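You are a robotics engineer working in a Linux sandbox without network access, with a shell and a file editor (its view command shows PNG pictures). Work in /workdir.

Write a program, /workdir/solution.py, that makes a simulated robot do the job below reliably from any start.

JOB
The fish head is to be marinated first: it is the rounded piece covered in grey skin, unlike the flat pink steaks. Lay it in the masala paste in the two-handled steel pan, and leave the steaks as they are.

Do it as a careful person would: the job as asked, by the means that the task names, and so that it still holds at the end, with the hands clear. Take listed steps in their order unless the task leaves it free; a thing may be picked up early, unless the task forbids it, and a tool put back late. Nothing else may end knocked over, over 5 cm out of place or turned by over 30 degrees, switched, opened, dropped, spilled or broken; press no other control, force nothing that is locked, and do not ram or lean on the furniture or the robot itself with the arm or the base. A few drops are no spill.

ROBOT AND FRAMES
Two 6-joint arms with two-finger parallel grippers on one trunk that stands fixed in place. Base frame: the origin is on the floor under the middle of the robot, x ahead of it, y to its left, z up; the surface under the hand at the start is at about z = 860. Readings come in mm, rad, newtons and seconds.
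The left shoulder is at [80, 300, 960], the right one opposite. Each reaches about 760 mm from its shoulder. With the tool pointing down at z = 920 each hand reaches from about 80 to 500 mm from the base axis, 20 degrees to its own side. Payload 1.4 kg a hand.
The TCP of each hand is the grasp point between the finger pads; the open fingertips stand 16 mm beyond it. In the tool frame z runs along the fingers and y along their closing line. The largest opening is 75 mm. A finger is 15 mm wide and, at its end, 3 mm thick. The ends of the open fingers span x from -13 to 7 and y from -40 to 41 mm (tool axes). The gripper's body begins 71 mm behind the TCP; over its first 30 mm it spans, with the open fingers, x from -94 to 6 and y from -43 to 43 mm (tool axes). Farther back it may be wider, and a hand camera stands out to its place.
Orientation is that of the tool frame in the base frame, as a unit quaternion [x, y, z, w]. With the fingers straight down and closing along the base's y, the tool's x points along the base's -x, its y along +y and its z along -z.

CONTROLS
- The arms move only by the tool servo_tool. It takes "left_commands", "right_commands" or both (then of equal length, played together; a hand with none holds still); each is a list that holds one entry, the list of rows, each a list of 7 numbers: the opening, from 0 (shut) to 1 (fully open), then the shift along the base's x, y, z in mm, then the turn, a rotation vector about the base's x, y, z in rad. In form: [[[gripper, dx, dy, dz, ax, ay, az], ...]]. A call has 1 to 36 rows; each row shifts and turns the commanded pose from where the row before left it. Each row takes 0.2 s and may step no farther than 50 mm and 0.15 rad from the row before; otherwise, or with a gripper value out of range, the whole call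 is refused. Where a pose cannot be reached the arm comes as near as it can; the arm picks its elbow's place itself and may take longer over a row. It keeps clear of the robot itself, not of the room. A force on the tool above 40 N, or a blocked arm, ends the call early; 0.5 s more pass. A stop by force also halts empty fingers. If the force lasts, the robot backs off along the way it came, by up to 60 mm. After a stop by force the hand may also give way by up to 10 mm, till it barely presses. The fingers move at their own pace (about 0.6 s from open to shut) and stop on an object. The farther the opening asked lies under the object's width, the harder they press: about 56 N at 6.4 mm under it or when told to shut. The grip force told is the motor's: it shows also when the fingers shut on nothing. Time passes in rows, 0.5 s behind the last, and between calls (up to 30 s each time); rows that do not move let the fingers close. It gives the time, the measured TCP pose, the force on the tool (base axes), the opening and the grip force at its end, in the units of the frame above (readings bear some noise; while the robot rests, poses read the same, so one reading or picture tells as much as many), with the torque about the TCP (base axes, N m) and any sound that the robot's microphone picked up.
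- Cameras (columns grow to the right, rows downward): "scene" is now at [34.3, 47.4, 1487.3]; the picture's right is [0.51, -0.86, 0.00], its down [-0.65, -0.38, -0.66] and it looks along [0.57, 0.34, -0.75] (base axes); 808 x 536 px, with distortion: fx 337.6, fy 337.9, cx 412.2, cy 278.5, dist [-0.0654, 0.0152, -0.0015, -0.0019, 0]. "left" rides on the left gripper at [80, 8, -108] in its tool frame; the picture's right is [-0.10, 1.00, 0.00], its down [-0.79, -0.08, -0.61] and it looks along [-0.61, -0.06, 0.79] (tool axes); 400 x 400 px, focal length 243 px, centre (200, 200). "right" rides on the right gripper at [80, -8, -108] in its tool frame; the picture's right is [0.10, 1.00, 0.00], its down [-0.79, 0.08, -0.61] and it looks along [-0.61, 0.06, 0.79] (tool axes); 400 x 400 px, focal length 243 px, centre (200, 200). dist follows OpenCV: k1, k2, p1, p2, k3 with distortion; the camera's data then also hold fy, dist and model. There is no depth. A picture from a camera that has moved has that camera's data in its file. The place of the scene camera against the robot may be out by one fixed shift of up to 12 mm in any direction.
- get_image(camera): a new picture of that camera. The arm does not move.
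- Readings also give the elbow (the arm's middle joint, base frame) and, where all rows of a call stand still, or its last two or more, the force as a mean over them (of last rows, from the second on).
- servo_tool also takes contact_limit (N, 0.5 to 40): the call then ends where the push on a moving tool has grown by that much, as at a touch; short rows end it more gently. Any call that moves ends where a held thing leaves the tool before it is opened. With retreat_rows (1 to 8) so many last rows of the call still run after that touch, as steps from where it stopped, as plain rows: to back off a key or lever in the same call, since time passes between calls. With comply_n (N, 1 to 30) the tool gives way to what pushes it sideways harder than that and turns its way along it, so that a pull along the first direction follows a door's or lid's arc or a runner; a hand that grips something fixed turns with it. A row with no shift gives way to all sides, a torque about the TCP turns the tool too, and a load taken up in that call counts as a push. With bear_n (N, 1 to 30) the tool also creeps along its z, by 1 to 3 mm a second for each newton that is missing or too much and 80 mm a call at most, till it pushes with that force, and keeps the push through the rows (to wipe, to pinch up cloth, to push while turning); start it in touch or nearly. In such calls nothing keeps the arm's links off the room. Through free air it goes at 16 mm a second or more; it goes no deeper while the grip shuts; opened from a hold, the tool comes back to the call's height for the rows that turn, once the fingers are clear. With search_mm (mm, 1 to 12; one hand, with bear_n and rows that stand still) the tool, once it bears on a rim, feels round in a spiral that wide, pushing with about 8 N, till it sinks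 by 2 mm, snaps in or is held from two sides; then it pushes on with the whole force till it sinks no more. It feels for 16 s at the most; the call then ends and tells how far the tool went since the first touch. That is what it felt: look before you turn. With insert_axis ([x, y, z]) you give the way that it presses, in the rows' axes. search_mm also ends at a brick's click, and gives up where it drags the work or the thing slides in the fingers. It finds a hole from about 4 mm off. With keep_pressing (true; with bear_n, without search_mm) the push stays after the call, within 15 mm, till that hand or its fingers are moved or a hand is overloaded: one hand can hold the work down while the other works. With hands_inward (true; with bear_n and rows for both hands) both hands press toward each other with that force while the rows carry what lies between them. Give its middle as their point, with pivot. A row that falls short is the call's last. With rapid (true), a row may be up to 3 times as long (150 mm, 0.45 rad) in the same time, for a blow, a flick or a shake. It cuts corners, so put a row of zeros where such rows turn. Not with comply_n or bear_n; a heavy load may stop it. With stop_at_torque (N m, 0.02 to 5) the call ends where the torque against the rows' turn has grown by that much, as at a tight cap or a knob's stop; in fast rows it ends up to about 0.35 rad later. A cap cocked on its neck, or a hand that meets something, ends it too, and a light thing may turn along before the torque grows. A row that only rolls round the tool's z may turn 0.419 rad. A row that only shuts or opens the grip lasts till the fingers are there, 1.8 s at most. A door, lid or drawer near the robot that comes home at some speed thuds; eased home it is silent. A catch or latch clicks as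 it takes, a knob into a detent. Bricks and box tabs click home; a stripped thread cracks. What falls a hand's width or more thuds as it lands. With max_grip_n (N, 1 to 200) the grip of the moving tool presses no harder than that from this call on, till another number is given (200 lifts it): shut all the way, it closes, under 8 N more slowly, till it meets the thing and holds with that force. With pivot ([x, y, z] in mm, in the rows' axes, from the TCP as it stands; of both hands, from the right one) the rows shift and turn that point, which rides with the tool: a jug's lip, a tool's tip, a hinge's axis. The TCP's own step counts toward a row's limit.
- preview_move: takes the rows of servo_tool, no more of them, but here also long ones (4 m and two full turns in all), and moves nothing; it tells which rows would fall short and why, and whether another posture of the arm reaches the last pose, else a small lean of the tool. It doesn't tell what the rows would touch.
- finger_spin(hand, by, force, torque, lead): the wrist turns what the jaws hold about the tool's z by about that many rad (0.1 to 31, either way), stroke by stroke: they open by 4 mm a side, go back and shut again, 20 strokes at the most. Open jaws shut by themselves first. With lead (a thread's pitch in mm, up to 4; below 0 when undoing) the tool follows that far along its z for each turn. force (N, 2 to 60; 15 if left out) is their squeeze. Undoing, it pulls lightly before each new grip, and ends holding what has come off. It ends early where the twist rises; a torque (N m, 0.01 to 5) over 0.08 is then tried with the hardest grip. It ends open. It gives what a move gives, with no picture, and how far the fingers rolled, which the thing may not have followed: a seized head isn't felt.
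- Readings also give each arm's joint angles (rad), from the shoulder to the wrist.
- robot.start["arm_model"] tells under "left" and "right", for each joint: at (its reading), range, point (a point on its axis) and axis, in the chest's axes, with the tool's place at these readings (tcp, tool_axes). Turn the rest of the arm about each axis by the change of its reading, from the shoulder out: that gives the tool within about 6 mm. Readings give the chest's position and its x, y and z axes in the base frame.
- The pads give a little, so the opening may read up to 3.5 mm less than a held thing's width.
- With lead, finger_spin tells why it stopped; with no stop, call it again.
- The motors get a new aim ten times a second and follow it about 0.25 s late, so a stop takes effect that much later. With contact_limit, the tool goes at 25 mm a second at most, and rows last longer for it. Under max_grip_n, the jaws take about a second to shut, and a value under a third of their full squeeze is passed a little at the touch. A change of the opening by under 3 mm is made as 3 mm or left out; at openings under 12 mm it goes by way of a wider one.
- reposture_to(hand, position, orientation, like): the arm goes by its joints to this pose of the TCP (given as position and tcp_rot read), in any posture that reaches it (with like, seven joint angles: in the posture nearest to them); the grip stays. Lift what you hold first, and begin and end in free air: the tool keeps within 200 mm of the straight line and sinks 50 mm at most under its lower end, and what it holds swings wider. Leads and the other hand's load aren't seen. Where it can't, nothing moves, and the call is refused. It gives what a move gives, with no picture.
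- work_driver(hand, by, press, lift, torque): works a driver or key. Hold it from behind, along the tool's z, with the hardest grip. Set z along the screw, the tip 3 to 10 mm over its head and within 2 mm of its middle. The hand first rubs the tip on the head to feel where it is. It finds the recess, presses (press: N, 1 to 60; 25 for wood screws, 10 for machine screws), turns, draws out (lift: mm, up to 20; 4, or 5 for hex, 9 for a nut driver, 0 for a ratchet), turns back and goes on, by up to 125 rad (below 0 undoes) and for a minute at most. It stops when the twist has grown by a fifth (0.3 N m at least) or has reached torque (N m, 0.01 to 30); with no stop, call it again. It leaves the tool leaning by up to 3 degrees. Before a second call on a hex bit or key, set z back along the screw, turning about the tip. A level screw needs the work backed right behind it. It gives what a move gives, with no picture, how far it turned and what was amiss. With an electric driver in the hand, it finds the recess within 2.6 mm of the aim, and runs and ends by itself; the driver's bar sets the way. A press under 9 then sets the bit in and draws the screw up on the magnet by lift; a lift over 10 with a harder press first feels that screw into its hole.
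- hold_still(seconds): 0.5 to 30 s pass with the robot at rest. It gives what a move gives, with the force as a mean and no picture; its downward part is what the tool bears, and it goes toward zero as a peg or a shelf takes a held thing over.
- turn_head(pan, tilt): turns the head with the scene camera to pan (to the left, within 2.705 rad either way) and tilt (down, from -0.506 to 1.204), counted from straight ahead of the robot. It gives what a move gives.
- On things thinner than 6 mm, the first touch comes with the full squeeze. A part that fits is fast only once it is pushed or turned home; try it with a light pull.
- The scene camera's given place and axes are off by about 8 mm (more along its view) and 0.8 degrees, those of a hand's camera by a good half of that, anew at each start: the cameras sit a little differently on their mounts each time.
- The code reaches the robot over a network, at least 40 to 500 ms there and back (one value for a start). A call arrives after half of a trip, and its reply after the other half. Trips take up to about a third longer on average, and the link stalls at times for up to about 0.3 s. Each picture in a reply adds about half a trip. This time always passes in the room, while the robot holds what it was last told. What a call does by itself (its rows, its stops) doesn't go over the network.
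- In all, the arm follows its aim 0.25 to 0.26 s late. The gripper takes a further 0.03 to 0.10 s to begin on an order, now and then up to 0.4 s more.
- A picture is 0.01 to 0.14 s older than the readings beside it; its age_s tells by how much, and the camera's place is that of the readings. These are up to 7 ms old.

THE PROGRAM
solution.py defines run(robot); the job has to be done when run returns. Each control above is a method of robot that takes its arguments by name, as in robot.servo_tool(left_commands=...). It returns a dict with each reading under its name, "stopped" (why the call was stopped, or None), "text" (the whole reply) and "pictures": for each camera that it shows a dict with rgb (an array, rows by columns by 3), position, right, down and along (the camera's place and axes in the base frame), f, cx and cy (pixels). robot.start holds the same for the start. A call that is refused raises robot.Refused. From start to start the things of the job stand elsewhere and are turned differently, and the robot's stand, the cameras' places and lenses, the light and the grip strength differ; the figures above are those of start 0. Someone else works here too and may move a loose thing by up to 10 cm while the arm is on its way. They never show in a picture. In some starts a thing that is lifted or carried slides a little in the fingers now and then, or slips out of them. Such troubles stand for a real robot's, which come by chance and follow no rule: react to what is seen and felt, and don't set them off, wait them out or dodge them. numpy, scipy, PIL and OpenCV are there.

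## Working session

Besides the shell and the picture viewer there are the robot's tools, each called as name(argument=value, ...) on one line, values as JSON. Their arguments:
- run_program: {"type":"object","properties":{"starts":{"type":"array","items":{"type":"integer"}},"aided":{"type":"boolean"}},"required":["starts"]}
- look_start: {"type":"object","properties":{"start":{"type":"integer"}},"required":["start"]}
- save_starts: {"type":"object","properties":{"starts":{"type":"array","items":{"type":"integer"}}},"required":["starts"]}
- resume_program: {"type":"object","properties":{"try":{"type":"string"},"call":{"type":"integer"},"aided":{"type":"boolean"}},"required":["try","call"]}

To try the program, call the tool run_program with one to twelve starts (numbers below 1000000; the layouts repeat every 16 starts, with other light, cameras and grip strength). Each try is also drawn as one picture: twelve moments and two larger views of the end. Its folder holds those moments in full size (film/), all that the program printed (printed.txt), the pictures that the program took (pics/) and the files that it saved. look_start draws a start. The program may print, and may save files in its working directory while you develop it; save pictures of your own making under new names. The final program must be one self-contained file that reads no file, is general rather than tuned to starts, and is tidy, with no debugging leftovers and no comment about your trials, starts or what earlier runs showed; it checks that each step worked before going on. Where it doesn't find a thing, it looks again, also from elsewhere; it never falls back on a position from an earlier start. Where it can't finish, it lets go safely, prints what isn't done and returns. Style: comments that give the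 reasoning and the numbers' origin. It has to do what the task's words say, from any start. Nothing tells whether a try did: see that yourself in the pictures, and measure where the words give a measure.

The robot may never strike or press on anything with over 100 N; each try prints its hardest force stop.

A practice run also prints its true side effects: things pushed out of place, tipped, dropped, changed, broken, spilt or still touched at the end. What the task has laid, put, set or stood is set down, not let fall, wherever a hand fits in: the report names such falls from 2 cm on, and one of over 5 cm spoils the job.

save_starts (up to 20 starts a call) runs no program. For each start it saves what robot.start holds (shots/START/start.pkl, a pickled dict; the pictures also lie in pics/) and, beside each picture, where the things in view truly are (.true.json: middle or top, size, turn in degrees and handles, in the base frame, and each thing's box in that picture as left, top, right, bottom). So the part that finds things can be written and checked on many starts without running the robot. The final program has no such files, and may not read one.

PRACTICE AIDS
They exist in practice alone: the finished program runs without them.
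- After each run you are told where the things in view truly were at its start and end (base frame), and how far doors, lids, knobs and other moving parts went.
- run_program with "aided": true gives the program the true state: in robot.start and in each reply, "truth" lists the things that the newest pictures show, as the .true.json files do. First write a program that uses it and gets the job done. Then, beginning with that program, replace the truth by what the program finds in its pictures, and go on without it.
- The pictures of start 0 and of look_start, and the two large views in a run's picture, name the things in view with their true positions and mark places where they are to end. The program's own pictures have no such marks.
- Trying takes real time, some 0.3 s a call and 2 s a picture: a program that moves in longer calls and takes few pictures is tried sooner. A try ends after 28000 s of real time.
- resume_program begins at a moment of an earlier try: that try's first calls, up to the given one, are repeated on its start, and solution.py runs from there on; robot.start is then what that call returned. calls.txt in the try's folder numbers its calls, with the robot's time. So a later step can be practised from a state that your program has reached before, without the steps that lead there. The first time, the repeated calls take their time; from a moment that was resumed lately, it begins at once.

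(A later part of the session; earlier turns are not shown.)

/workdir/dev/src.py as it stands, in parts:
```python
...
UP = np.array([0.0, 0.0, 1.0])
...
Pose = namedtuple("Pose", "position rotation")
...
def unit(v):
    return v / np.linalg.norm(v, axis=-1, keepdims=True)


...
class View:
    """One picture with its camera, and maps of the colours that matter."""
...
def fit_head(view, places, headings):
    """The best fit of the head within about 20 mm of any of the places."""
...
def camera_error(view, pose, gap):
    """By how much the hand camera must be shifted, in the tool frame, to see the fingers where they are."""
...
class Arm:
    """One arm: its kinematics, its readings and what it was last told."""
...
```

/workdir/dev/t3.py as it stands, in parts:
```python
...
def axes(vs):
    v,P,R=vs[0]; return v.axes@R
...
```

```bash
cd /workdir/dev; cat > coll.py <<'E'
import pickle,glob,sys,types
from src import *
def runs(pats):
    for d in sorted(sum([glob.glob(f'/workdir/runs/{p}*') for p in pats],[])):
        try: yield d.split('/')[-1],pickle.load(open(d+'/log.pkl','rb'))
        except FileNotFoundError: pass
def truth(e,n='fish head'):
    t=[t for t in e['r'].get('truth',[]) if t['name']==n]
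    return np.array(t[0]['centre']) if t else None
MOUNT={}
for h in('left','right'):
    s=pickle.load(open('/workdir/shots/0/start.pkl','rb')); MOUNT[h]=Arm(types.SimpleNamespace(start=s),h).mount
def hviews(L):
    "hand views with calibrated camera"
    sh={};wh={};last=None
    for e in L:
        if e['kind']=='move': last=e
        if e['kind']=='pic' and e['side']!='scene':
            h=e['side']; p=e['r']['pictures'][h]; v=View(p,wh.get(h)); wh[h]=v.white; R=v.axes.T@MOUNT[h].rotation; P=Pose(v.position-R@MOUNT[h].position,R)
            if h not in sh: sh[h]=camera_error(v,P,e['gap'])
            v.position+=R@sh[h]; v.shift=sh[h]
            yield v,P,e,last
E
cat > t9.py <<'E'
from coll import *
np.set_printoptions(suppress=True,linewidth=200,precision=0)
O=[]
for d,L in runs(sys.argv[1:]):
    o=[];n=0
    for v,P,e,last in hviews(L):
        H=truth(e)
        if e['gap']<74 or H is None or n==3: break
        n+=1; f=fit_head(v,H+np.array([[0,0,-15],[0,0,15],[0,0,45.]]),[0]); f=fit_head(v,f.centre[None],[0]); s=unit(H-v.position); a=unit(s*[1,1,0]); dd=f.centre-H
        o.append('| %.2f el %.2f mv %.1f'%(f.score,last['r'][e['side']+'_joint angles'][3],np.linalg.norm(P.position-e['pose'][0]))+' %3.0f %3.0f %3.0f'%(dd@a,dd@np.cross(UP,a),dd[2])+' %3.0f'%np.degrees(f.heading))
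        O.append((d,n,v.position,v.axes,f,H)); sh=v.shift
    print(d[4:].ljust(8),sh,*o)
pickle.dump(O,open('/tmp/fits.pkl','wb'))
E
python t9.py 011 012
```

```text
start2   [-5. -4.  4.] | 0.84 el 1.00 mv 0.5  -6   3  -4  -0 | 0.86 el 0.53 mv 0.8  -7   5 -12   1 | 0.78 el 0.44 mv 0.5   3   3  -6   2
start49  [-6.  6.  6.] | 0.94 el 1.32 mv 0.9  -7   7  16   6 | 0.86 el 0.39 mv 0.5  -4   0  11   0 | 0.78 el 0.49 mv 1.0  -2  -2  10   0
start52  [-3.  1.  1.] | 0.85 el 0.39 mv 2.3  -9   1   2  -3 | 0.83 el 0.55 mv 0.6  -3   3   3  -3 | 0.78 el 0.56 mv 1.0   0   0   2  -4
start64  [-0.  2.  2.] | 0.85 el 0.99 mv 1.0   2  -2  19  -1 | 0.85 el 0.54 mv 3.6   2   2  24   0 | 0.82 el 0.53 mv 0.7   4  -3  16  -0
start65  [-8. -1.  4.] | 0.92 el 1.08 mv 1.1  -1   3  18   3 | 0.68 el 0.55 mv 1.3  -1  -1  12  -0 | 0.80 el 0.41 mv 1.5   1  -3  11  -0
start67  [-6. -4.  3.] | 0.86 el 1.05 mv 0.7  -4  -7  15  -1 | 0.87 el 0.45 mv 3.4   0  -3  17  -2 | 0.84 el 0.48 mv 1.0   2  -4  11  -3
start69  [-11.  -5.   6.] | 0.88 el 1.16 mv 0.5  -4  -1  17   0 | 0.89 el 0.48 mv 4.3   0   1  19  -1 | 0.85 el 0.29 mv 0.9   6  -2  13  -1
start71  [-4. -0. -2.] | 0.86 el 1.13 mv 0.3   1  -5  19  -2 | 0.85 el 0.30 mv 6.0   9   2  35  -2 | 0.90 el 0.49 mv 3.4   3  -1  17  -1
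start72  [-8. -2. -4.] | 0.86 el 1.03 mv 1.9   0  -9  28  -0 | 0.80 el 0.35 mv 2.1  23  -6  70   2 | 0.85 el 1.04 mv 1.7  -1  -9  29  -1
start74  [-8.  1.  0.] | 0.86 el 0.96 mv 1.1   3  -4  28  -1 | 0.10 el 0.39 mv 2.8   8  -5  22  -2 | 0.87 el 0.93 mv 1.1   4  -4  27  -0
start77  [-6.  5.  7.] | 0.86 el 0.53 mv 0.7  -9  -2  -4  -4 | 0.84 el 0.36 mv 2.1  -5   2  -1  -6 | 0.74 el 0.35 mv 0.8  -1   0  -2  -6
start78  [-6.  6.  5.] | 0.86 el 0.91 mv 1.1  -3  -4  10  -1 | 0.84 el 0.38 mv 1.1  -3   0  10  -3 | 0.79 el 0.42 mv 0.7  -1  -2   8  -3
start79  [-10.   0.  -2.] | 0.88 el 0.97 mv 1.6  -1  -4  14  -4 | 0.82 el 0.51 mv 4.3   5   4  17  -6 | 0.77 el 0.45 mv 3.6   5   2  14  -2
start81  [-5.  0.  4.] | 0.95 el 1.10 mv 1.2  -3   5  16   3 | 0.84 el 0.46 mv 2.0  -1  -0  11   1 | 0.81 el 0.48 mv 1.4  -0  -0   8  10
start84  [-1. -4. -7.] | 0.84 el 0.65 mv 0.2  -6   2  -2  -1 | 0.84 el 0.33 mv 0.8  -5   4  -0  -3 | 0.78 el 0.32 mv 0.6  -0   1  -0  -1
```

```bash
cd /workdir; cat dev/src.py
```

```text
"""Lay the fish head in the masala paste in the two-handled pan."""
from collections import namedtuple
from itertools import product

import cv2
import numpy as np
from scipy.optimize import minimize
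from scipy.spatial import ConvexHull, cKDTree
from scipy.spatial.transform import Rotation
from dbg import D  #DBG

UP = np.array([0.0, 0.0, 1.0])
COUNTER_Z = 860.0
HEAD_Z = COUNTER_Z + 17
HEAD_SECTIONS = np.array([[-22, 0.5, 0, 18.5, 17, 0.0], [-1, 2, 1, 26, 17.5, 0.3],
                          [14, 3.5, 1, 17.5, 13.5, 0.3], [34, 7.5, -4, 2, 2, 0.0]])
HEAD_BELLY = 14.0
RIM_RADIUS, RIM_HEIGHT = 103.5, 72.0
PASTE_RADIUS, PASTE_HEIGHT, FLOOR_HEIGHT = 50.0, 9.0, 4.0
FULL_GAP = 75.0
CAMERA = np.array([80.0, 0.0, -108.0])
FINGER_OUTLINE = np.array([[-43, 0, -30], [-12, 0, 16], [7, 0, 16], [3, 6, -10], [-2, 24, -40.0]])
GRIP_N = 6
CARRY_Z = COUNTER_Z + 160
HEAD_SURE, HEAD_LIKELY, HEAD_NEAR, PAN_SEEN = 0.7, 0.58, 0.5, 0.6

Pose = namedtuple("Pose", "position rotation")
Head = namedtuple("Head", "score centre heading")
Pan = namedtuple("Pan", "foot heading filled")


    """A step has not worked, so the job goes on from a fresh look."""


# ---------------------------------------------------------------- geometry

def turn(rotvec):
    return Rotation.from_rotvec(rotvec).as_matrix()


def rotvec(matrix):
    return Rotation.from_matrix(matrix).as_rotvec()


def unit(v):
    return v / np.linalg.norm(v, axis=-1, keepdims=True)


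def level(azimuth):
    return np.stack([np.cos(azimuth), np.sin(azimuth), np.zeros_like(azimuth)], -1)


def ramp(x, zero, one):
    return np.clip((x - zero) / (one - zero), 0, 1)


def circle(radius, height, n):
    return radius * level(np.linspace(0, 2 * np.pi, n, endpoint=False)) + height * UP


def grid(half, step):
    """Level offsets that fill a square."""
    g = np.arange(-int(half / step), int(half / step) + 1) * float(step)
    return np.stack(np.meshgrid(g, g, 0.0), -1).reshape(-1, 3)


def attitude(azimuth, tilt, roll=0.0):
    """The tool's rotation with the fingers tilted from straight down toward an azimuth."""
    angles = np.stack(np.broadcast_arrays(azimuth, np.pi - np.radians(tilt), np.radians(roll)), -1)
    return Rotation.from_euler("ZYZ", angles).as_matrix()


def between(a, b, n):
    """n poses evenly spaced from a to b, without a itself."""
    part = np.arange(1, n + 1)[:, None] / n
    return Pose(a.position + part * (b.position - a.position), turn(part * rotvec(b.rotation @ a.rotation.T)) @ a.rotation)


def placed(pose, points):
    """Points of the tool frame in the base frame, for one pose or many."""
    return pose.position[..., None, :] + points @ np.swapaxes(pose.rotation, -1, -2)


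def resample(line, n):
    """n evenly spaced points on a line of pixels, and the line's normals there."""
    length = np.r_[0, np.cumsum(np.linalg.norm(np.diff(line, axis=0), axis=1))]
    at = np.linspace(0, length[-1], n + 1)
    ends = np.stack([np.interp(at, length, c) for c in line.T], -1)
    return (ends[1:] + ends[:-1]) / 2, unit(np.diff(ends, axis=0) + 1e-9)[:, ::-1] * [1, -1]


def maximise(score, start, steps):
    """The best score near start and where it is; steps give each variable's scale."""
    n = len(start)
    best = minimize(lambda x: -score(start + x * steps), np.zeros(n), method="Nelder-Mead",
                    options=dict(initial_simplex=np.vstack([np.zeros(n), np.eye(n)]), xatol=0.05, fatol=1e-4))
    return -best.fun, start + best.x * steps


# ---------------------------------------------------------------- seeing

class View:
    """One picture with its camera, and maps of the colours that matter."""

    def __init__(self, picture, white=None):
        self.position = np.array(picture["position"], float)
        self.axes = np.array([picture["right"], picture["down"], picture["along"]], float)
        self.focal = np.array([picture["f"], picture.get("fy", picture["f"])])
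        self.middle = np.array([picture["cx"], picture["cy"]])
        self.dist = np.array(picture.get("dist", np.zeros(5)), float)
        rgb = picture["rgb"].astype(np.float32)
        self.size = np.array(rgb.shape[1::-1])
        if white is None:
            usable = rgb[rgb.max(2) < 250]
            white = usable[usable.mean(1) >= np.percentile(usable.mean(1), 85)].mean(0)
        self.white = white
        image = cv2.GaussianBlur(rgb / white, (0, 0), 0.8)
        log = np.log(image + 0.02)
        red, blue, light = log[..., 0] - log[..., 1], log[..., 2] - log[..., 1], image.mean(2)
        self.light = light
        self.flesh = ramp(red, 0.08, 0.2) * ramp(blue, -0.25, -0.1) * ramp(light, 0.15, 0.3)
        self.skin = ramp(red, 0.12, 0.03) * ramp(red, -0.3, -0.2) * ramp(blue, -0.05, 0.03) * ramp(light, 0.25, 0.5)
        self.paste = ramp(red, 0.35, 0.55) * ramp(blue, -0.15, -0.35)
        self.green = ramp(red, -0.1, -0.2) * ramp(blue, -0.1, -0.25)
        layers = np.dstack([light, 1.5 * (image[..., 0] - image[..., 1]), 1.5 * (image[..., 2] - image[..., 1])])
        gy, gx = np.gradient(layers, axis=(0, 1)) / (cv2.GaussianBlur(light, (0, 0), 8) + 0.06)[..., None]
        self.slope = gx[..., 0].copy(), gy[..., 0].copy()
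        self.tensor = (gx * gx).sum(2), (gx * gy).sum(2), (gy * gy).sum(2)

    def project(self, points):
        local = (points - self.position) @ self.axes.T
        x, y = np.moveaxis(np.clip(local[..., :2] / np.maximum(local[..., 2:], 1), -3, 3), -1, 0)
        k1, k2, p1, p2, k3 = self.dist
        r = x * x + y * y
        g = 1 + r * (k1 + r * (k2 + r * k3))
        bent = [x * g + 2 * p1 * x * y + p2 * (r + 2 * x * x), y * g + p1 * (r + 2 * y * y) + 2 * p2 * x * y]
        return np.stack(bent, -1) * self.focal + self.middle

    def sight(self, pixel):
        xy = cv2.undistortPoints(((pixel - self.middle) / self.focal).reshape(1, 1, 2), np.eye(3), self.dist)
        return unit(xy.ravel() @ self.axes[:2] + self.axes[2])

    def at_height(self, point, z):
        """Where the line of sight through a point has that height."""
        return self.position + (point - self.position) * (z - self.position[2]) / (point[2] - self.position[2])

    def shows(self, points):
        pixels = self.project(points)
        return np.all((pixels >= 0) & (pixels < self.size), -1)

    @staticmethod
    def sample(layer, pixels):
        rows = pixels.astype(np.float32).reshape(-1, *pixels.shape[-2:])
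        return cv2.remap(layer, rows, None, cv2.INTER_LINEAR).reshape(pixels.shape[:-1])

    def edge(self, pixels, normals):
        """How well each pixel lies on an edge with that normal: near 1 if sharp, 0 if flat or mottled."""
        xx, xy, yy = (self.sample(layer, pixels) for layer in self.tensor)
        nx, ny = normals[..., 0], normals[..., 1]
        across = np.maximum(xx * nx * nx + 2 * xy * nx * ny + yy * ny * ny, 0)
        along = np.maximum(xx + yy - across, 0)
        return (np.sqrt(across) - np.sqrt(along)) / (np.sqrt(xx + yy) + 0.08)

    def brightening(self, pixels, normals):
        """Like edge, but only where it gets brighter along the normal."""
        gx, gy = (self.sample(layer, pixels) for layer in self.slope)
        return np.maximum(gx * normals[..., 0] + gy * normals[..., 1], 0) / (np.hypot(gx, gy) + 0.1)


def head_shape():
    """The head's sections as rings of points, and its skin as points with their areas along the normal."""
    x, y, z, width, height, skew = HEAD_SECTIONS.T[..., None]
    c, s = circle(1, 0, 16).T[:2]
    rings = np.stack([x - skew * width * c, y + width * c, np.maximum(z + height * s, -HEAD_BELLY)], -1)
    hull = ConvexHull(rings.reshape(-1, 3))
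    corners, normals = hull.points[hull.simplices], hull.equations[:, :3]
    areas = np.linalg.norm(np.cross(corners[:, 1] - corners[:, 0], corners[:, 2] - corners[:, 0]), axis=1) / 2
    skin = normals[:, 0] > -0.99
    return rings, corners.mean(1)[skin], (normals * areas[:, None])[skin]


HEAD_RINGS, SKIN_POINTS, SKIN_AREAS = head_shape()
CUT_POINTS = np.vstack([HEAD_RINGS[0, ::2] * [1, 0.35, 0.35], HEAD_RINGS[0, 1::2] * [1, 0.7, 0.7]])
CUT_AREA = np.pi * HEAD_SECTIONS[0, 3] * HEAD_SECTIONS[0, 4]
ALL_HEADINGS = np.radians(np.arange(0, 360, 30))


def head_outline(view, centre, heading):
    pixels = view.project(centre + HEAD_RINGS.reshape(-1, 3) @ turn(UP * heading).T)
    return cv2.convexHull(pixels.astype(np.float32))[:, 0]


def head_score(view, centre, heading, shifts=np.zeros((1, 2))):
    spin = turn(UP * heading)
    toward = unit(view.position - centre) @ spin
    middle, ring, skin, cut = (view.project(centre + p @ spin.T)
                               for p in (np.zeros(3), HEAD_RINGS[0], SKIN_POINTS, CUT_POINTS))
    shifts = shifts[:, None]
    hull = head_outline(view, centre, heading)
    outline, normals = resample(np.vstack([hull, hull[:1]]), 48)
    cut_rim, cut_normals = resample(np.vstack([ring, ring[:1]]), 24)
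    share = 0.35 * ramp(-toward[0], 0.1, 0.5)
    edges = ((1 - share) * view.edge(outline + shifts, normals).mean(1)
             + share * view.edge(cut_rim + shifts, cut_normals).mean(1))
    areas = SKIN_AREAS @ toward
    skin, areas = skin[areas > 0] + shifts, areas[areas > 0]
    grey = (view.sample(view.skin, skin) - view.sample(view.flesh, skin)) @ areas
    grey -= view.sample(view.skin, middle + 1.2 * (outline - middle) + shifts).mean(1) * areas.sum()
    cut_area = max(-toward[0], 0) * CUT_AREA
    pink = view.sample(view.flesh, cut + shifts).mean(1) * cut_area
    return edges + 0.5 * (grey + pink) / (areas.sum() + cut_area)


def fit_head(view, places, headings):
    """The best fit of the head within about 20 mm of any of the places."""
    rough = []
    for place in places[view.shows(places)]:
        shifts = grid(21, 3.5)[:, :2] * view.focal / ((place - view.position) @ view.axes[2])
        scores = np.array([head_score(view, place, heading, shifts) for heading in headings])
        i, j = np.unravel_index(scores.argmax(), scores.shape)
        centre = view.position + np.linalg.norm(place - view.position) * view.sight(view.project(place) + shifts[j])
        rough.append(Head(scores[i, j], centre, headings[i]))
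    fits = [Head(0.0, places[0], 0.0)]
    for _, centre, heading in sorted(rough, key=lambda head: -head.score)[:4]:
        sight = unit(centre - view.position)
        side = unit(np.cross(sight, UP))
        axes = np.array([side, np.cross(sight, side), sight])
        score, x = maximise(lambda x: head_score(view, centre + x[:3] @ axes, heading + x[3])[0] - 0.01 * (x[2] / 15) ** 2,
                            np.zeros(4), [1.5, 1.5, 6, 0.15])
        fits.append(Head(score, centre + x[:3] @ axes, heading + x[3]))
    return max(fits, key=lambda head: head.score)


def search_head(view, places):
    """The best fit of the head, however it is turned, at the greyest spots among the places."""
    inside, around = (view.sample(view.skin, view.project(places[:, None] + points)).mean(1)
                      for points in (grid(24, 6), circle(65, 0, 24)))
    return fit_head(view, places[np.argsort(0.7 * around - inside)[:40]], ALL_HEADINGS)


def neighbours(view, head):
    """Where steaks and the platter lie around the head, as offsets from its centre."""
    outline = head_outline(view, head.centre, head.heading)
    found = [[500.0, 0.0]]
    for layer, height in ((view.flesh * ramp(view.light, 0.3, 0.45), 4), (view.green, 10)):
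        offsets = grid(90, 3)
        pixels = view.project(head.centre + offsets + height * UP)
        coloured = view.sample(cv2.medianBlur(layer, 5), pixels) > 0.6
        found += [offset[:2] for offset, pixel in zip(offsets[coloured], pixels[coloured])
                  if cv2.pointPolygonTest(outline, tuple(pixel), True) < -3]
    return np.array(found)


def handle_points(outward=0.0):
    """Both handles of a pan that stands at the origin with them along x."""
    a = np.linspace(-1.3, 1.3, 11)
    loop = np.stack([108 + (30 + outward) * np.cos(a), (29 + outward) * np.sin(a), RIM_HEIGHT + 3 + 15 * np.cos(a)], -1)
    return np.vstack([loop, loop * [-1, -1, 1]])


RIM_POINTS = circle(RIM_RADIUS, RIM_HEIGHT, 90)
PASTE_POINTS = np.vstack([circle(r * PASTE_RADIUS, PASTE_HEIGHT, 12) for r in (0.5, 0.75, 0.95)])


def pan_score(view, feet):
    feet = np.reshape(feet, (-1, 1, 3))
    rim = view.project(feet + RIM_POINTS)
    inward = unit(np.roll(rim, -1, 1) - np.roll(rim, 1, 1) + 1e-9)[..., ::-1] * [1, -1]
    paste = view.sample(view.paste, view.project(feet + PASTE_POINTS))
    seen = np.maximum(view.shows(feet + RIM_POINTS).sum(1), len(RIM_POINTS) / 2)
    return view.brightening(rim, inward).sum(1) / seen + 0.2 * paste.mean(1)


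def fit_pan(view, around, reach):
    """The score and the foot of the best fit of the pan within reach of a place."""
    feet = around + grid(reach, 8)
    feet = feet[view.sample(view.paste, view.project(feet[:, None] + PASTE_POINTS)).mean(1) > 0.3]
    if not len(feet):
        return 0.0, around
    sights = unit(feet - view.position)
    feet = np.vstack([feet[:2000] + d * sights[:2000] for d in range(-32, 33, 8)])
    best = feet[np.argsort(-pan_score(view, feet))[:6]]
    return max((maximise(lambda x: pan_score(view, x)[0], foot, [2, 2, 4]) for foot in best), key=lambda fit: fit[0])


def handle_heading(view, foot):
    """How the pan is turned: the handles are thin loops, brighter than what lies beside them."""
    headings = np.radians(np.arange(0, 180, 3))
    poses = Pose(foot, turn(UP * headings[:, None]))
    inner, on, outer = (view.sample(view.light, view.project(placed(poses, handle_points(d)))) for d in (-9, 0, 9))
    return headings[np.clip(on - np.maximum(inner, outer), 0, 0.3).mean(1).argmax()]


def fish_in_paste(view, foot):
    """The area of the paste, in square mm, that is covered by skin or flesh."""
    offsets = grid(PASTE_RADIUS, 2)
    offsets = offsets[np.linalg.norm(offsets, axis=1) < PASTE_RADIUS - 5]
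    return 4 * view.sample(view.skin + view.flesh, view.project(foot + PASTE_HEIGHT * UP + offsets)).sum()


def camera_error(view, pose, gap):
    """By how much the hand camera must be shifted, in the tool frame, to see the fingers where they are."""
    def score(shift):
        total = 0
        for side in (1, -1):
            outline = (FINGER_OUTLINE + [0, gap / 2, 0]) * [1, side, 1] - shift
            pixels, normals = resample(view.project(placed(pose, outline)), 60)
            total += view.brightening(pixels, side * normals).mean() / 2
        return total

    steps = np.array(list(product(range(-10, 11, 2), range(-10, 11, 2), range(-18, 19, 6))))
    best, shift = maximise(score, max(steps @ view.axes @ pose.rotation, key=score), np.ones(3))
    D.p('calib', best, shift)  #DBG
    return shift if best > 0.35 else None


# ---------------------------------------------------------------- moving

class Arm:
    """One arm: its kinematics, its readings and what it was last told."""

    JOINTS = [0, 1, 3, 4, 5, 6]

    def __init__(self, robot, side):
< truncated lines 327-379 >
...axis=1) < 0.5)
                & (np.linalg.norm(rotvec(got.rotation @ poses.rotation.swapaxes(1, 2)), axis=1) < 0.005))

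    def least_tilted(self, position, azimuth, tilt, roll=0.0):
        """The pose at a position with this tilt, or with as little more as the arm's length needs."""
        tilts = np.arange(tilt, 85, 2.0)
        poses = Pose(np.tile(position, (len(tilts), 1)), attitude(azimuth, tilts, roll))
        return Pose(position, poses.rotation[self.reaches(poses).argmax()])

    def send(self, rows, **options):
        reply = self.robot.servo_tool(**{self.side + "_commands": [rows]}, **options)
        self.read(reply)
        D.move(self, reply)  #DBG
        if reply["stopped"] or "out of reach" in reply["text"]:
            self.aim = self.pose
        if reply["stopped"]:
            raise Again(f"the {self.side} arm was {reply['stopped']}")

    def move(self, goal, step=35.0):
        """Go straight to a pose by at most step mm a row."""
        n = max(np.linalg.norm(goal.position - self.aim.position) / step,
                np.linalg.norm(rotvec(goal.rotation @ self.aim.rotation.T)) / 0.1)
        rows = []
        for pose in map(Pose, *self.nearest(between(self.aim, goal, int(n) + 1))):
            shift, spin = pose.position - self.aim.position, rotvec(pose.rotation @ self.aim.rotation.T)
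            parts = int(max(np.linalg.norm(shift) / 49, np.linalg.norm(spin) / 0.148)) + 1
            rows += [[self.opening, *(np.r_[shift, spin] / parts).tolist()]] * parts
            self.aim = pose
        for first in range(0, len(rows), 36):
            self.send(rows[first:first + 36])

    def enter(self, goal, step=35.0):
        """Move, and remember the way so that it can be gone back."""
        self.way_out.append(self.aim)
        self.move(goal, step)

    def settle(self, goal, step):
        """Close the gap that the joints' friction leaves; return what is left of it."""
        for _ in range(4):
            miss = goal.position - self.pose.position
            if np.linalg.norm(miss) < 2:
                break
            lead = self.aim.position + 0.7 * miss - goal.position
            lead *= min(1, 18 / np.linalg.norm(lead))
            self.move(Pose(goal.position + lead, turn(0.5 * rotvec(goal.rotation @ self.pose.rotation.T)) @ self.aim.rotation), step)
        return goal.position - self.pose.position

    def set_gap(self, gap):
        """Work the fingers gently, with the arm at rest."""
        self.opening = gap / FULL_GAP
        if gap == 0:
            self.send([[0] * 7] * 6, max_grip_n=GRIP_N)
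        else:
            self.send([[opening] + [0] * 6 for opening in np.linspace(self.gap / FULL_GAP, self.opening, 6)[1:].clip(0, 1).tolist()])

    def holds(self):
        return self.opening == 0 and self.gap > 12

    def look(self):
        view = View(D.pic(self.robot.get_image(camera=self.side), self)["pictures"][self.side], self.white)  #DBG
        #REL view = View(self.robot.get_image(camera=self.side)["pictures"][self.side], self.white)
        self.white = view.white
        rotation = view.axes.T @ self.mount.rotation
        if self.camera_shift is None and not self.holds():
            self.camera_shift = camera_error(view, Pose(view.position - rotation @ self.mount.position, rotation), self.gap)
        if self.camera_shift is not None:
            view.position += rotation @ self.camera_shift
        return view

    def withdraw(self):
        """Go back the way the hand came, then home."""
        while self.way_out:
            self.move(self.way_out.pop(), 20)
        self.move(self.home)


# ---------------------------------------------------------------- planning

def hand_spheres(gap):
    """The hand as spheres in the tool frame: x, y, z and radius."""
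    finger = np.array([[-3, 1, 8, 10], [-12, 4, -12, 13], [-10, 12, -38, 14], [-35, 8, -38, 14],
                       [-10, 14, -60, 14], [-40, 12, -60, 16], [-70, 10, -60, 16]]) + [0, gap / 2, 0, 0]
    body = [[x, y, -86, 21] for x in (-10, -44, -78) for y in (-28, 0, 28)] + [[-44, 0, z, 36] for z in (-120, -160)]
    stalk = [[x, y, -117, 8] for x in range(0, 70, 12) for y in (-8, 8)] + [[87, y, -117, 18] for y in (-8, 8)]
    return np.vstack([finger, finger * [1, -1, 1, 1], body, stalk])


def pan_clearance(pan, poses, gap):
    """How far the hand stays from the pan's wall, rim and handles at each pose."""
    wall = [circle(PASTE_RADIUS + (RIM_RADIUS - PASTE_RADIUS) * f ** 0.7, RIM_HEIGHT * f, 72) for f in (0.4, 0.55, 0.7, 0.85, 1)]
    points = pan.foot + np.vstack(wall + [handle_points(3) @ turn(UP * pan.heading).T])
    spheres = hand_spheres(gap)
    return (cKDTree(points).query(placed(poses, spheres[:, :3]))[0] - spheres[:, 3]).min(-1)


Grasp = namedtuple("Grasp", "cost azimuth tilt offset gap")


def plan_grasp(arm, head, pan, around):
    yaw, tilt, short = np.array(list(product(np.radians(np.arange(-45, 46, 5)), np.arange(14, 63, 2.0), (4, 8, 11, 14, 17, 20)))).T
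    azimuth = arm.azimuth(head.centre) + yaw
    ahead, aside, rotation = level(azimuth), level(azimuth + np.pi / 2), attitude(azimuth, tilt)
    height = np.maximum(8, -3 - (rotation @ CAMERA)[:, 2])
    across = HEAD_RINGS.reshape(-1, 3) @ turn(UP * head.heading).T @ aside.T
    gap = np.minimum(np.ptp(across, axis=0) + 14, FULL_GAP)
    offset = aside * (across.max(0) + across.min(0))[:, None] / 2 - ahead * short[:, None] + UP * height[:, None]
    tips = np.stack([offset + ahead * along + side * aside * (gap[:, None] / 2 + 2)
                     for along in (-15, 0, 17) for side in (1, -1)], 1)
    room = cKDTree(around).query(tips[..., :2])[0].min(1)
    poses = Pose(head.centre + offset, rotation)
    clear = np.min([pan_clearance(pan, Pose(poses.position + rise * (UP - 0.4 * ahead), rotation), FULL_GAP)
                    for rise in (0, 25, 50, 75, 100)], 0)
    askew = np.degrees(np.arcsin(np.abs(np.sin(azimuth - head.heading))))
    cost = ((short / 10) ** 2 + ((height - 8) / 4) ** 2 + (askew / 25) ** 2 + (yaw / 0.7) ** 2 + tilt / 40
            + (np.maximum(14 - room, 0) / 5) ** 2 + (np.maximum(30 - clear, 0) / 10) ** 2)
    cost[(clear < 3) | ~arm.reaches(Pose(poses.position + 3 * ahead, rotation))] = np.inf
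    i = cost.argmin()
    D.p('grasp', arm.side, cost[i], 'yaw', np.degrees(yaw[i]), 'tilt', tilt[i], 'short', short[i], 'h', height[i], 'gap', gap[i], 'room', room[i], 'clear', clear[i])  #DBG
    return Grasp(cost[i], azimuth[i], tilt[i], offset[i], gap[i])


Laying = namedtuple("Laying", "cost azimuth tilt roll offset")


def plan_laying(arm, pan, in_hand, gap):
    yaw, tilt, roll, short = np.array(list(product(np.radians([-30, -15, 0, 15, 30]), np.arange(0, 50, 3.0),
                                                   np.arange(-90, 91, 15.0), (0, 10, 20)))).T
    azimuth = arm.azimuth(pan.foot) + yaw
    rotation = attitude(azimuth, tilt, roll)
    upright = (rotation @ in_hand.rotation)[:, 2]
    lowest = -(upright @ HEAD_RINGS.reshape(-1, 3).T).min(1)
    height = FLOOR_HEIGHT + (lowest + HEAD_BELLY) / 2
    offset = UP * height[:, None] - level(azimuth) * short[:, None] - rotation @ in_hand.position
    poses = Pose(pan.foot + offset, rotation)
    clear = pan_clearance(pan, poses, gap)
    cost = ((np.arccos(upright[:, 2].clip(-1, 1)) / 0.5) ** 2 + (short / 12) ** 2 + (yaw / 0.6) ** 2 + (roll / 90) ** 2
            + (np.maximum(24 - clear, 0) / 6) ** 2)
    cost[(clear < 3) | ~arm.reaches(Pose(poses.position + 8 * level(azimuth), rotation))] = np.inf
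    i = cost.argmin()
    D.p('laying', arm.side, cost[i], 'yaw', np.degrees(yaw[i]), 'tilt', tilt[i], 'roll', roll[i], 'short', short[i], 'h', height[i], 'clear', clear[i], 'lean', np.degrees(np.arccos(upright[i, 2])))  #DBG
    return Laying(cost[i], azimuth[i], tilt[i], roll[i], offset[i])


# ---------------------------------------------------------------- the job

class Job:
    def __init__(self, robot):
        self.robot = robot
        self.arms = [Arm(robot, "left"), Arm(robot, "right")]
        self.scene_error = np.zeros(3)

    def scene(self):
        return View(D.pic(self.robot.get_image(camera="scene"))["pictures"]["scene"])  #DBG
        #REL return View(self.robot.get_image(camera="scene")["pictures"]["scene"])

    def find_pan(self, view):
        score, foot = fit_pan(view, np.array([550, 0, COUNTER_Z]), 600)
        D.p('scene pan', score, foot)  #DBG
        if score < PAN_SEEN:
            return None
        D.p('cover', fish_in_paste(view, foot))  #DBG
        rim = view.at_height(foot + RIM_HEIGHT * UP, COUNTER_Z + RIM_HEIGHT)
        return Pan(rim - RIM_HEIGHT * UP - self.scene_error, handle_heading(view, foot), fish_in_paste(view, foot) > 500)

    def survey(self):
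        """Find the head and the pan with the scene camera, turning it until both are clear."""
        self.scene_error = np.zeros(3)
        places = np.array([550, 0, HEAD_Z]) + grid(600, 40)
        places = places[(places[:, 0] > 250) & (places[:, 0] < 900)]
        head, pan = Head(0.0, None, 0.0), None
        for to_left, down in ((0.0, 0.85), (0.45, 0.8), (-0.45, 0.8)):
            self.robot.turn_head(pan=to_left, tilt=down)
            view = self.scene()
            pan = pan or self.find_pan(view)
            if pan and pan.filled:
                return None, pan
            seen = search_head(view, places)
            D.p('scene head', *seen)  #DBG
            if seen.score > head.score:
                head = seen._replace(centre=view.at_height(seen.centre, HEAD_Z))
            if pan and head.score > HEAD_SURE:
                break
        if not pan or head.score < HEAD_LIKELY:
            raise Again("the fish head is not to be seen" if pan else "the pan is not to be seen")
        return head, pan

    def choose_arm(self, head, pan):
        costs = []
        for arm in self.arms:
            costs.append(np.linalg.norm((head.centre - arm.points[0])[:2]))
        return self.arms[int(np.argmin(costs))]

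    def pick(self, arm, head, pan):
        azimuth = arm.azimuth(head.centre)
        arm.set_gap(FULL_GAP)
        arm.move(arm.least_tilted(head.centre - 170 * level(azimuth) + 160 * UP, azimuth, 40))
        view = arm.look()
        seen = search_head(view, head.centre + grid(120, 40))
        D.p('far', *seen)  #DBG
        if seen.score < HEAD_LIKELY or np.linalg.norm(seen.centre - head.centre) > 70:
            raise Again("the hand camera does not show the fish head where it lay")
        self.scene_error = (head.centre - seen.centre) * [1, 1, 0]
        head, around = seen, neighbours(view, seen)
        D.keep('around', around)  #DBG
        pan = self.find_pan(self.scene()) or pan
        doubt = np.eye(3) * 10 ** 2
        for back, rise in ((75, 115), (30, 65), (0, 0)):
            grasp = plan_grasp(arm, head, pan, around)
            if grasp.cost == np.inf:
                raise Again(f"the {arm.side} hand cannot get at the fish head")
            spot = head.centre + grasp.offset
            if not rise:
                break
            start = view.position
            arm.enter(arm.least_tilted(spot - back * level(grasp.azimuth) + rise * UP, grasp.azimuth, grasp.tilt - rise / 10), 25)
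            view = arm.look()
            seen = fit_head(view, head.centre[None], [head.heading])
            D.p('near', *seen)  #DBG
            if seen.score < HEAD_NEAR or np.linalg.norm(seen.centre - head.centre) > 30:
                raise Again("the fish head is no longer where it lay")
            doubt = doubt + np.eye(3) * (0.04 * np.linalg.norm(view.position - start)) ** 2
            sight = seen.centre - view.position
            gain = doubt @ np.linalg.inv(doubt + np.eye(3) * 1.5 ** 2 + np.outer(sight, sight) * 0.025 ** 2)
            head = Head(seen.score, head.centre + gain @ (seen.centre - head.centre), (head.heading + seen.heading) / 2)
            doubt = doubt - gain @ doubt
        D.p('head', *head)  #DBG
        goal = Pose(spot, attitude(grasp.azimuth, grasp.tilt))
        arm.set_gap(grasp.gap)
        arm.enter(Pose(spot + 25 * UP - 15 * level(grasp.azimuth), goal.rotation), 12)
        arm.move(goal, 6)
        miss = arm.settle(goal, 4)
        D.p('miss', miss); arm.look()  #DBG
        if np.linalg.norm(miss) > 8:
            raise Again("the fingers do not get down around the fish head")
        arm.set_gap(0)
        arm.look()  #DBG
        if not arm.holds():
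            raise Again("the fingers shut on nothing")
        in_hand = Pose((head.centre - arm.pose.position) @ arm.pose.rotation, arm.pose.rotation.T @ turn(UP * head.heading))
        while arm.way_out:
            arm.move(arm.way_out.pop(), 15)
            arm.look()  #DBG
            if not arm.holds():
                raise Again("the fish head has slipped out of the fingers")
        return in_hand, pan

    def lay(self, arm, in_hand, pan):
        pan = self.find_pan(self.scene()) or pan
        gap = 62
        for back in (80, 0, None):
            laying = plan_laying(arm, pan, in_hand, gap)
            if laying.cost == np.inf:
                raise Again(f"the {arm.side} hand cannot get into the pan")
            spot = pan.foot + laying.offset
            if back is None:
                break
            above = spot * [1, 1, 0] - back * level(laying.azimuth) + CARRY_Z * UP
            arm.move(arm.least_tilted(above, laying.azimuth, laying.tilt, laying.roll), 25)
            if not arm.holds():
                raise Again("the fish head has slipped out of the fingers")
            score, foot = fit_pan(arm.look(), pan.foot, 140)
            D.p('hand pan', score, foot)  #DBG
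            if score > PAN_SEEN and back:
                pan = pan._replace(foot=foot)
        goal = Pose(spot, attitude(laying.azimuth, laying.tilt, laying.roll))
        arm.enter(arm.least_tilted(spot + 40 * UP, laying.azimuth, laying.tilt, laying.roll), 15)
        arm.look()  #DBG
        arm.move(goal, 6)
        miss = arm.settle(goal, 4)
        D.p('miss', miss); arm.look(); self.scene()  #DBG
        arm.set_gap(gap)
        arm.look()  #DBG
        arm.move(arm.least_tilted(spot + 50 * UP, laying.azimuth, laying.tilt, laying.roll), 12)

    def run(self):
        for arm in self.arms:
            arm.move(Pose(arm.aim.position * [1, 1, 0] + (CARRY_Z - 20) * UP, arm.aim.rotation))
            arm.move(arm.home)
        for _ in range(3):
            try:
                head, pan = self.survey()
                if pan.filled:
                    print("Done: the fish head lies in the paste.")
                    return
                arm = self.choose_arm(head, pan)
                try:
                    self.lay(arm, *self.pick(arm, head, pan))
                finally:
                    arm.withdraw()
            except Again as trouble:
                print(f"Looking again: {trouble}.")
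        print("Not done.")


def run(robot):
    try: Job(robot).run()  #DBG
    finally: D.save()  #DBG
    #REL Job(robot).run()
```

```bash
cd /workdir; cat dev/build.py dev/dbg.py dev/mm.py dev/coll.py dev/t9.py dev/t8.py; ls; ls runs
```

```text
import sys,re
s=open('/workdir/dev/src.py').read()
if len(sys.argv)>1 and sys.argv[1]=='rel':
    s=''.join(l.replace('#REL ','') for l in s.splitlines(True) if not l.rstrip().endswith('#DBG'))
else:
    s=s.replace('from dbg import D  #DBG',open('/workdir/dev/dbg.py').read()+'D.on=True')
    if len(sys.argv)>1: s+='\n'+open(sys.argv[1]).read()
open('/workdir/solution.py','w').write(s)
import numpy as _np, pickle as _pk
from scipy.spatial.transform import Rotation as _R
class _D:
    def __init__(s): s.f=None; s.log=[]; s.on=False; s.first={}
    def p(s,*a):
        if not s.on: return
        if s.f is None: s.f=open('log.txt','w')
        o=[]
        for x in a:
            if isinstance(x,str): o.append(x)
            elif x is None: o.append('None')
            elif _np.ndim(x)==0: o.append('%.2f'%x if abs(x)<10 else '%.0f'%x)
            else: o.append('['+' '.join('%.1f'%v if abs(v)<30 else '%.0f'%v for v in _np.ravel(x))+']')
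        print(*o,file=s.f,flush=True)
    def move(s,a,r):
        h=a.side; s.log.append(dict(kind='move',side=h,aim=tuple(a.aim),pose=tuple(a.pose),r={k:v for k,v in r.items() if k!='pictures'}))
        s.p(' mv',h[0],r['t'],a.aim.position,'err',a.pose.position-a.aim.position,'gap',a.gap,'F',r[h+'_ft_force'],(r['stopped'] or '')[:120],'OOR' if 'out of reach' in r['text'] else '',*[l for l in r['text'].split('\n') if 'sound' in l or 'heard' in l])
    def pic(s,r,a=None):
        n=sum(e['kind']=='pic' for e in s.log)
        s.log.append(dict(kind='pic',r=r,side=a.side if a else 'scene',pose=tuple(a.pose) if a else None,gap=a.gap if a else None))
        s.p(' pic',str(n),a.side if a else 'scene',*[t.get('centre') for t in r.get('truth',[]) if t['name'] in('fish head','kadai pan')],*s.moved(r))
        return r
    def moved(s,r):
        o=[]
        for t in r.get('truth',[]):
            if 'centre' in t and t['name'] not in('fish head',):
                c=_np.array(t['centre']); k=s.first.setdefault(t['name'],[]); d=[_np.linalg.norm(c-x) for x in k]
                if not d or (min(d)>25 and 'steak' in t['name']): k.append(c)
                elif min(d)>1.5: o+=['MOVED',t['name'],c-k[int(_np.argmin(d))]]
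        return o
    def keep(s,k,v): s.log.append(dict(kind=k,v=v))
    def save(s): _pk.dump(s.log,open('log.pkl','wb'))
D=_D()
import sys,pickle,numpy as np,cv2
sys.path.insert(0,'/workdir/dev')
from data import proj
# usage: mm.py 3,4,5 dirs...   (scene pictures are cropped round the head, or round x,y given as env C)
import os
idx=[int(i) for i in sys.argv[1].split(',')]; o=[]
for d in sys.argv[2:]:
    L=[e for e in pickle.load(open(d+'/log.pkl','rb')) if e['kind']=='pic']; row=[]
    for i in idx:
        im=np.zeros((400,400,3),np.uint8)
        if i<len(L):
            p=list(L[i]['r']['pictures'].values())[0]; im=p['rgb'][::-1,::-1,::-1]
            if L[i]['side']=='scene':
                t=[t['centre'] for t in L[i]['r'].get('truth',[]) if t['name']=='fish head']
                c=proj(p,t[0] if t else [550,0,880]); w=160 if t else 300
                im=cv2.resize(cv2.getRectSubPix(p['rgb'][...,::-1].copy(),(w,w),tuple(map(float,c))),(400,400),interpolation=cv2.INTER_CUBIC)
        row.append(im)
    o.append(np.hstack(row))
im=np.vstack(o); s=min(1,1900/im.shape[1])
cv2.imwrite('/workdir/view/m.png',cv2.resize(im,None,fx=s,fy=s,interpolation=cv2.INTER_AREA))
import pickle,glob,sys,types
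from src import *
def runs(pats):
    for d in sorted(sum([glob.glob(f'/workdir/runs/{p}*') for p in pats],[])):
        try: yield d.split('/')[-1],pickle.load(open(d+'/log.pkl','rb'))
        except FileNotFoundError: pass
def truth(e,n='fish head'):
    t=[t for t in e['r'].get('truth',[]) if t['name']==n]
    return np.array(t[0]['centre']) if t else None
MOUNT={}
for h in('left','right'):
    s=pickle.load(open('/workdir/shots/0/start.pkl','rb')); MOUNT[h]=Arm(types.SimpleNamespace(start=s),h).mount
def hviews(L):
    "hand views with calibrated camera"
    sh={};wh={};last=None
    for e in L:
        if e['kind']=='move': last=e
        if e['kind']=='pic' and e['side']!='scene':
            h=e['side']; p=e['r']['pictures'][h]; v=View(p,wh.get(h)); wh[h]=v.white; R=v.axes.T@MOUNT[h].rotation; P=Pose(v.position-R@MOUNT[h].position,R)
            if h not in sh: sh[h]=camera_error(v,P,e['gap'])
            v.position+=R@sh[h]; v.shift=sh[h]
            yield v,P,e,last
from coll import *
np.set_printoptions(suppress=True,linewidth=200,precision=0)
O=[]
for d,L in runs(sys.argv[1:]):
    o=[];n=0
    for v,P,e,last in hviews(L):
        H=truth(e)
        if e['gap']<74 or H is None or n==3: break
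        n+=1; f=fit_head(v,H+np.array([[0,0,-15],[0,0,15],[0,0,45.]]),[0]); f=fit_head(v,f.centre[None],[0]); s=unit(H-v.position); a=unit(s*[1,1,0]); dd=f.centre-H
        o.append('| %.2f el %.2f mv %.1f'%(f.score,last['r'][e['side']+'_joint angles'][3],np.linalg.norm(P.position-e['pose'][0]))+' %3.0f %3.0f %3.0f'%(dd@a,dd@np.cross(UP,a),dd[2])+' %3.0f'%np.degrees(f.heading))
        O.append((d,n,v.position,v.axes,f,H)); sh=v.shift
    print(d[4:].ljust(8),sh,*o)
pickle.dump(O,open('/tmp/fits.pkl','wb'))
import pickle,sys
from src import *
np.set_printoptions(suppress=True,linewidth=200,precision=3)
L=pickle.load(open(f'../runs/{sys.argv[1]}/log.pkl','rb')); a,b=float(sys.argv[2]),float(sys.argv[3]); t=0
for e in L:
    if e['kind']=='move':
        r=e['r']; t=r['t']; h=e['side']
        if a<t<b: print(t,'aim',e['aim'][0].round(),'at',e['pose'][0],np.degrees(rotvec(e['pose'][1]@e['aim'][1].T)).round(1),r[h+'_joint angles'],r['chest position'],[l for l in r['text'].split('\n') if ':' not in l or l.split(':')[0] not in r and 'allow' not in l])
    elif e['kind']=='pic' and e['side']!='scene' and a<t<b:
        p=e['r']['pictures'][e['side']]; P=e['pose']; print('   pic cam in tool',((p['position']-P[0])@P[1]).round(1),(p['along']@P[1]),p['age_s'],e['r'].get('t'))
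dev
pics
runs
shots
solution.py
start0
view
002_start0
003_start0
003_start16
004_start0
004_start10
004_start4
005_start0
006_start0
006_start1
006_start21
006_start4
007_start17
007_start18
007_start20
007_start29
007_start33
007_start39
010_start2
011_start2
011_start49
011_start52
012_start64
012_start65
012_start67
012_start69
012_start71
012_start72
012_start74
012_start77
012_start78
012_start79
012_start81
012_start84
```

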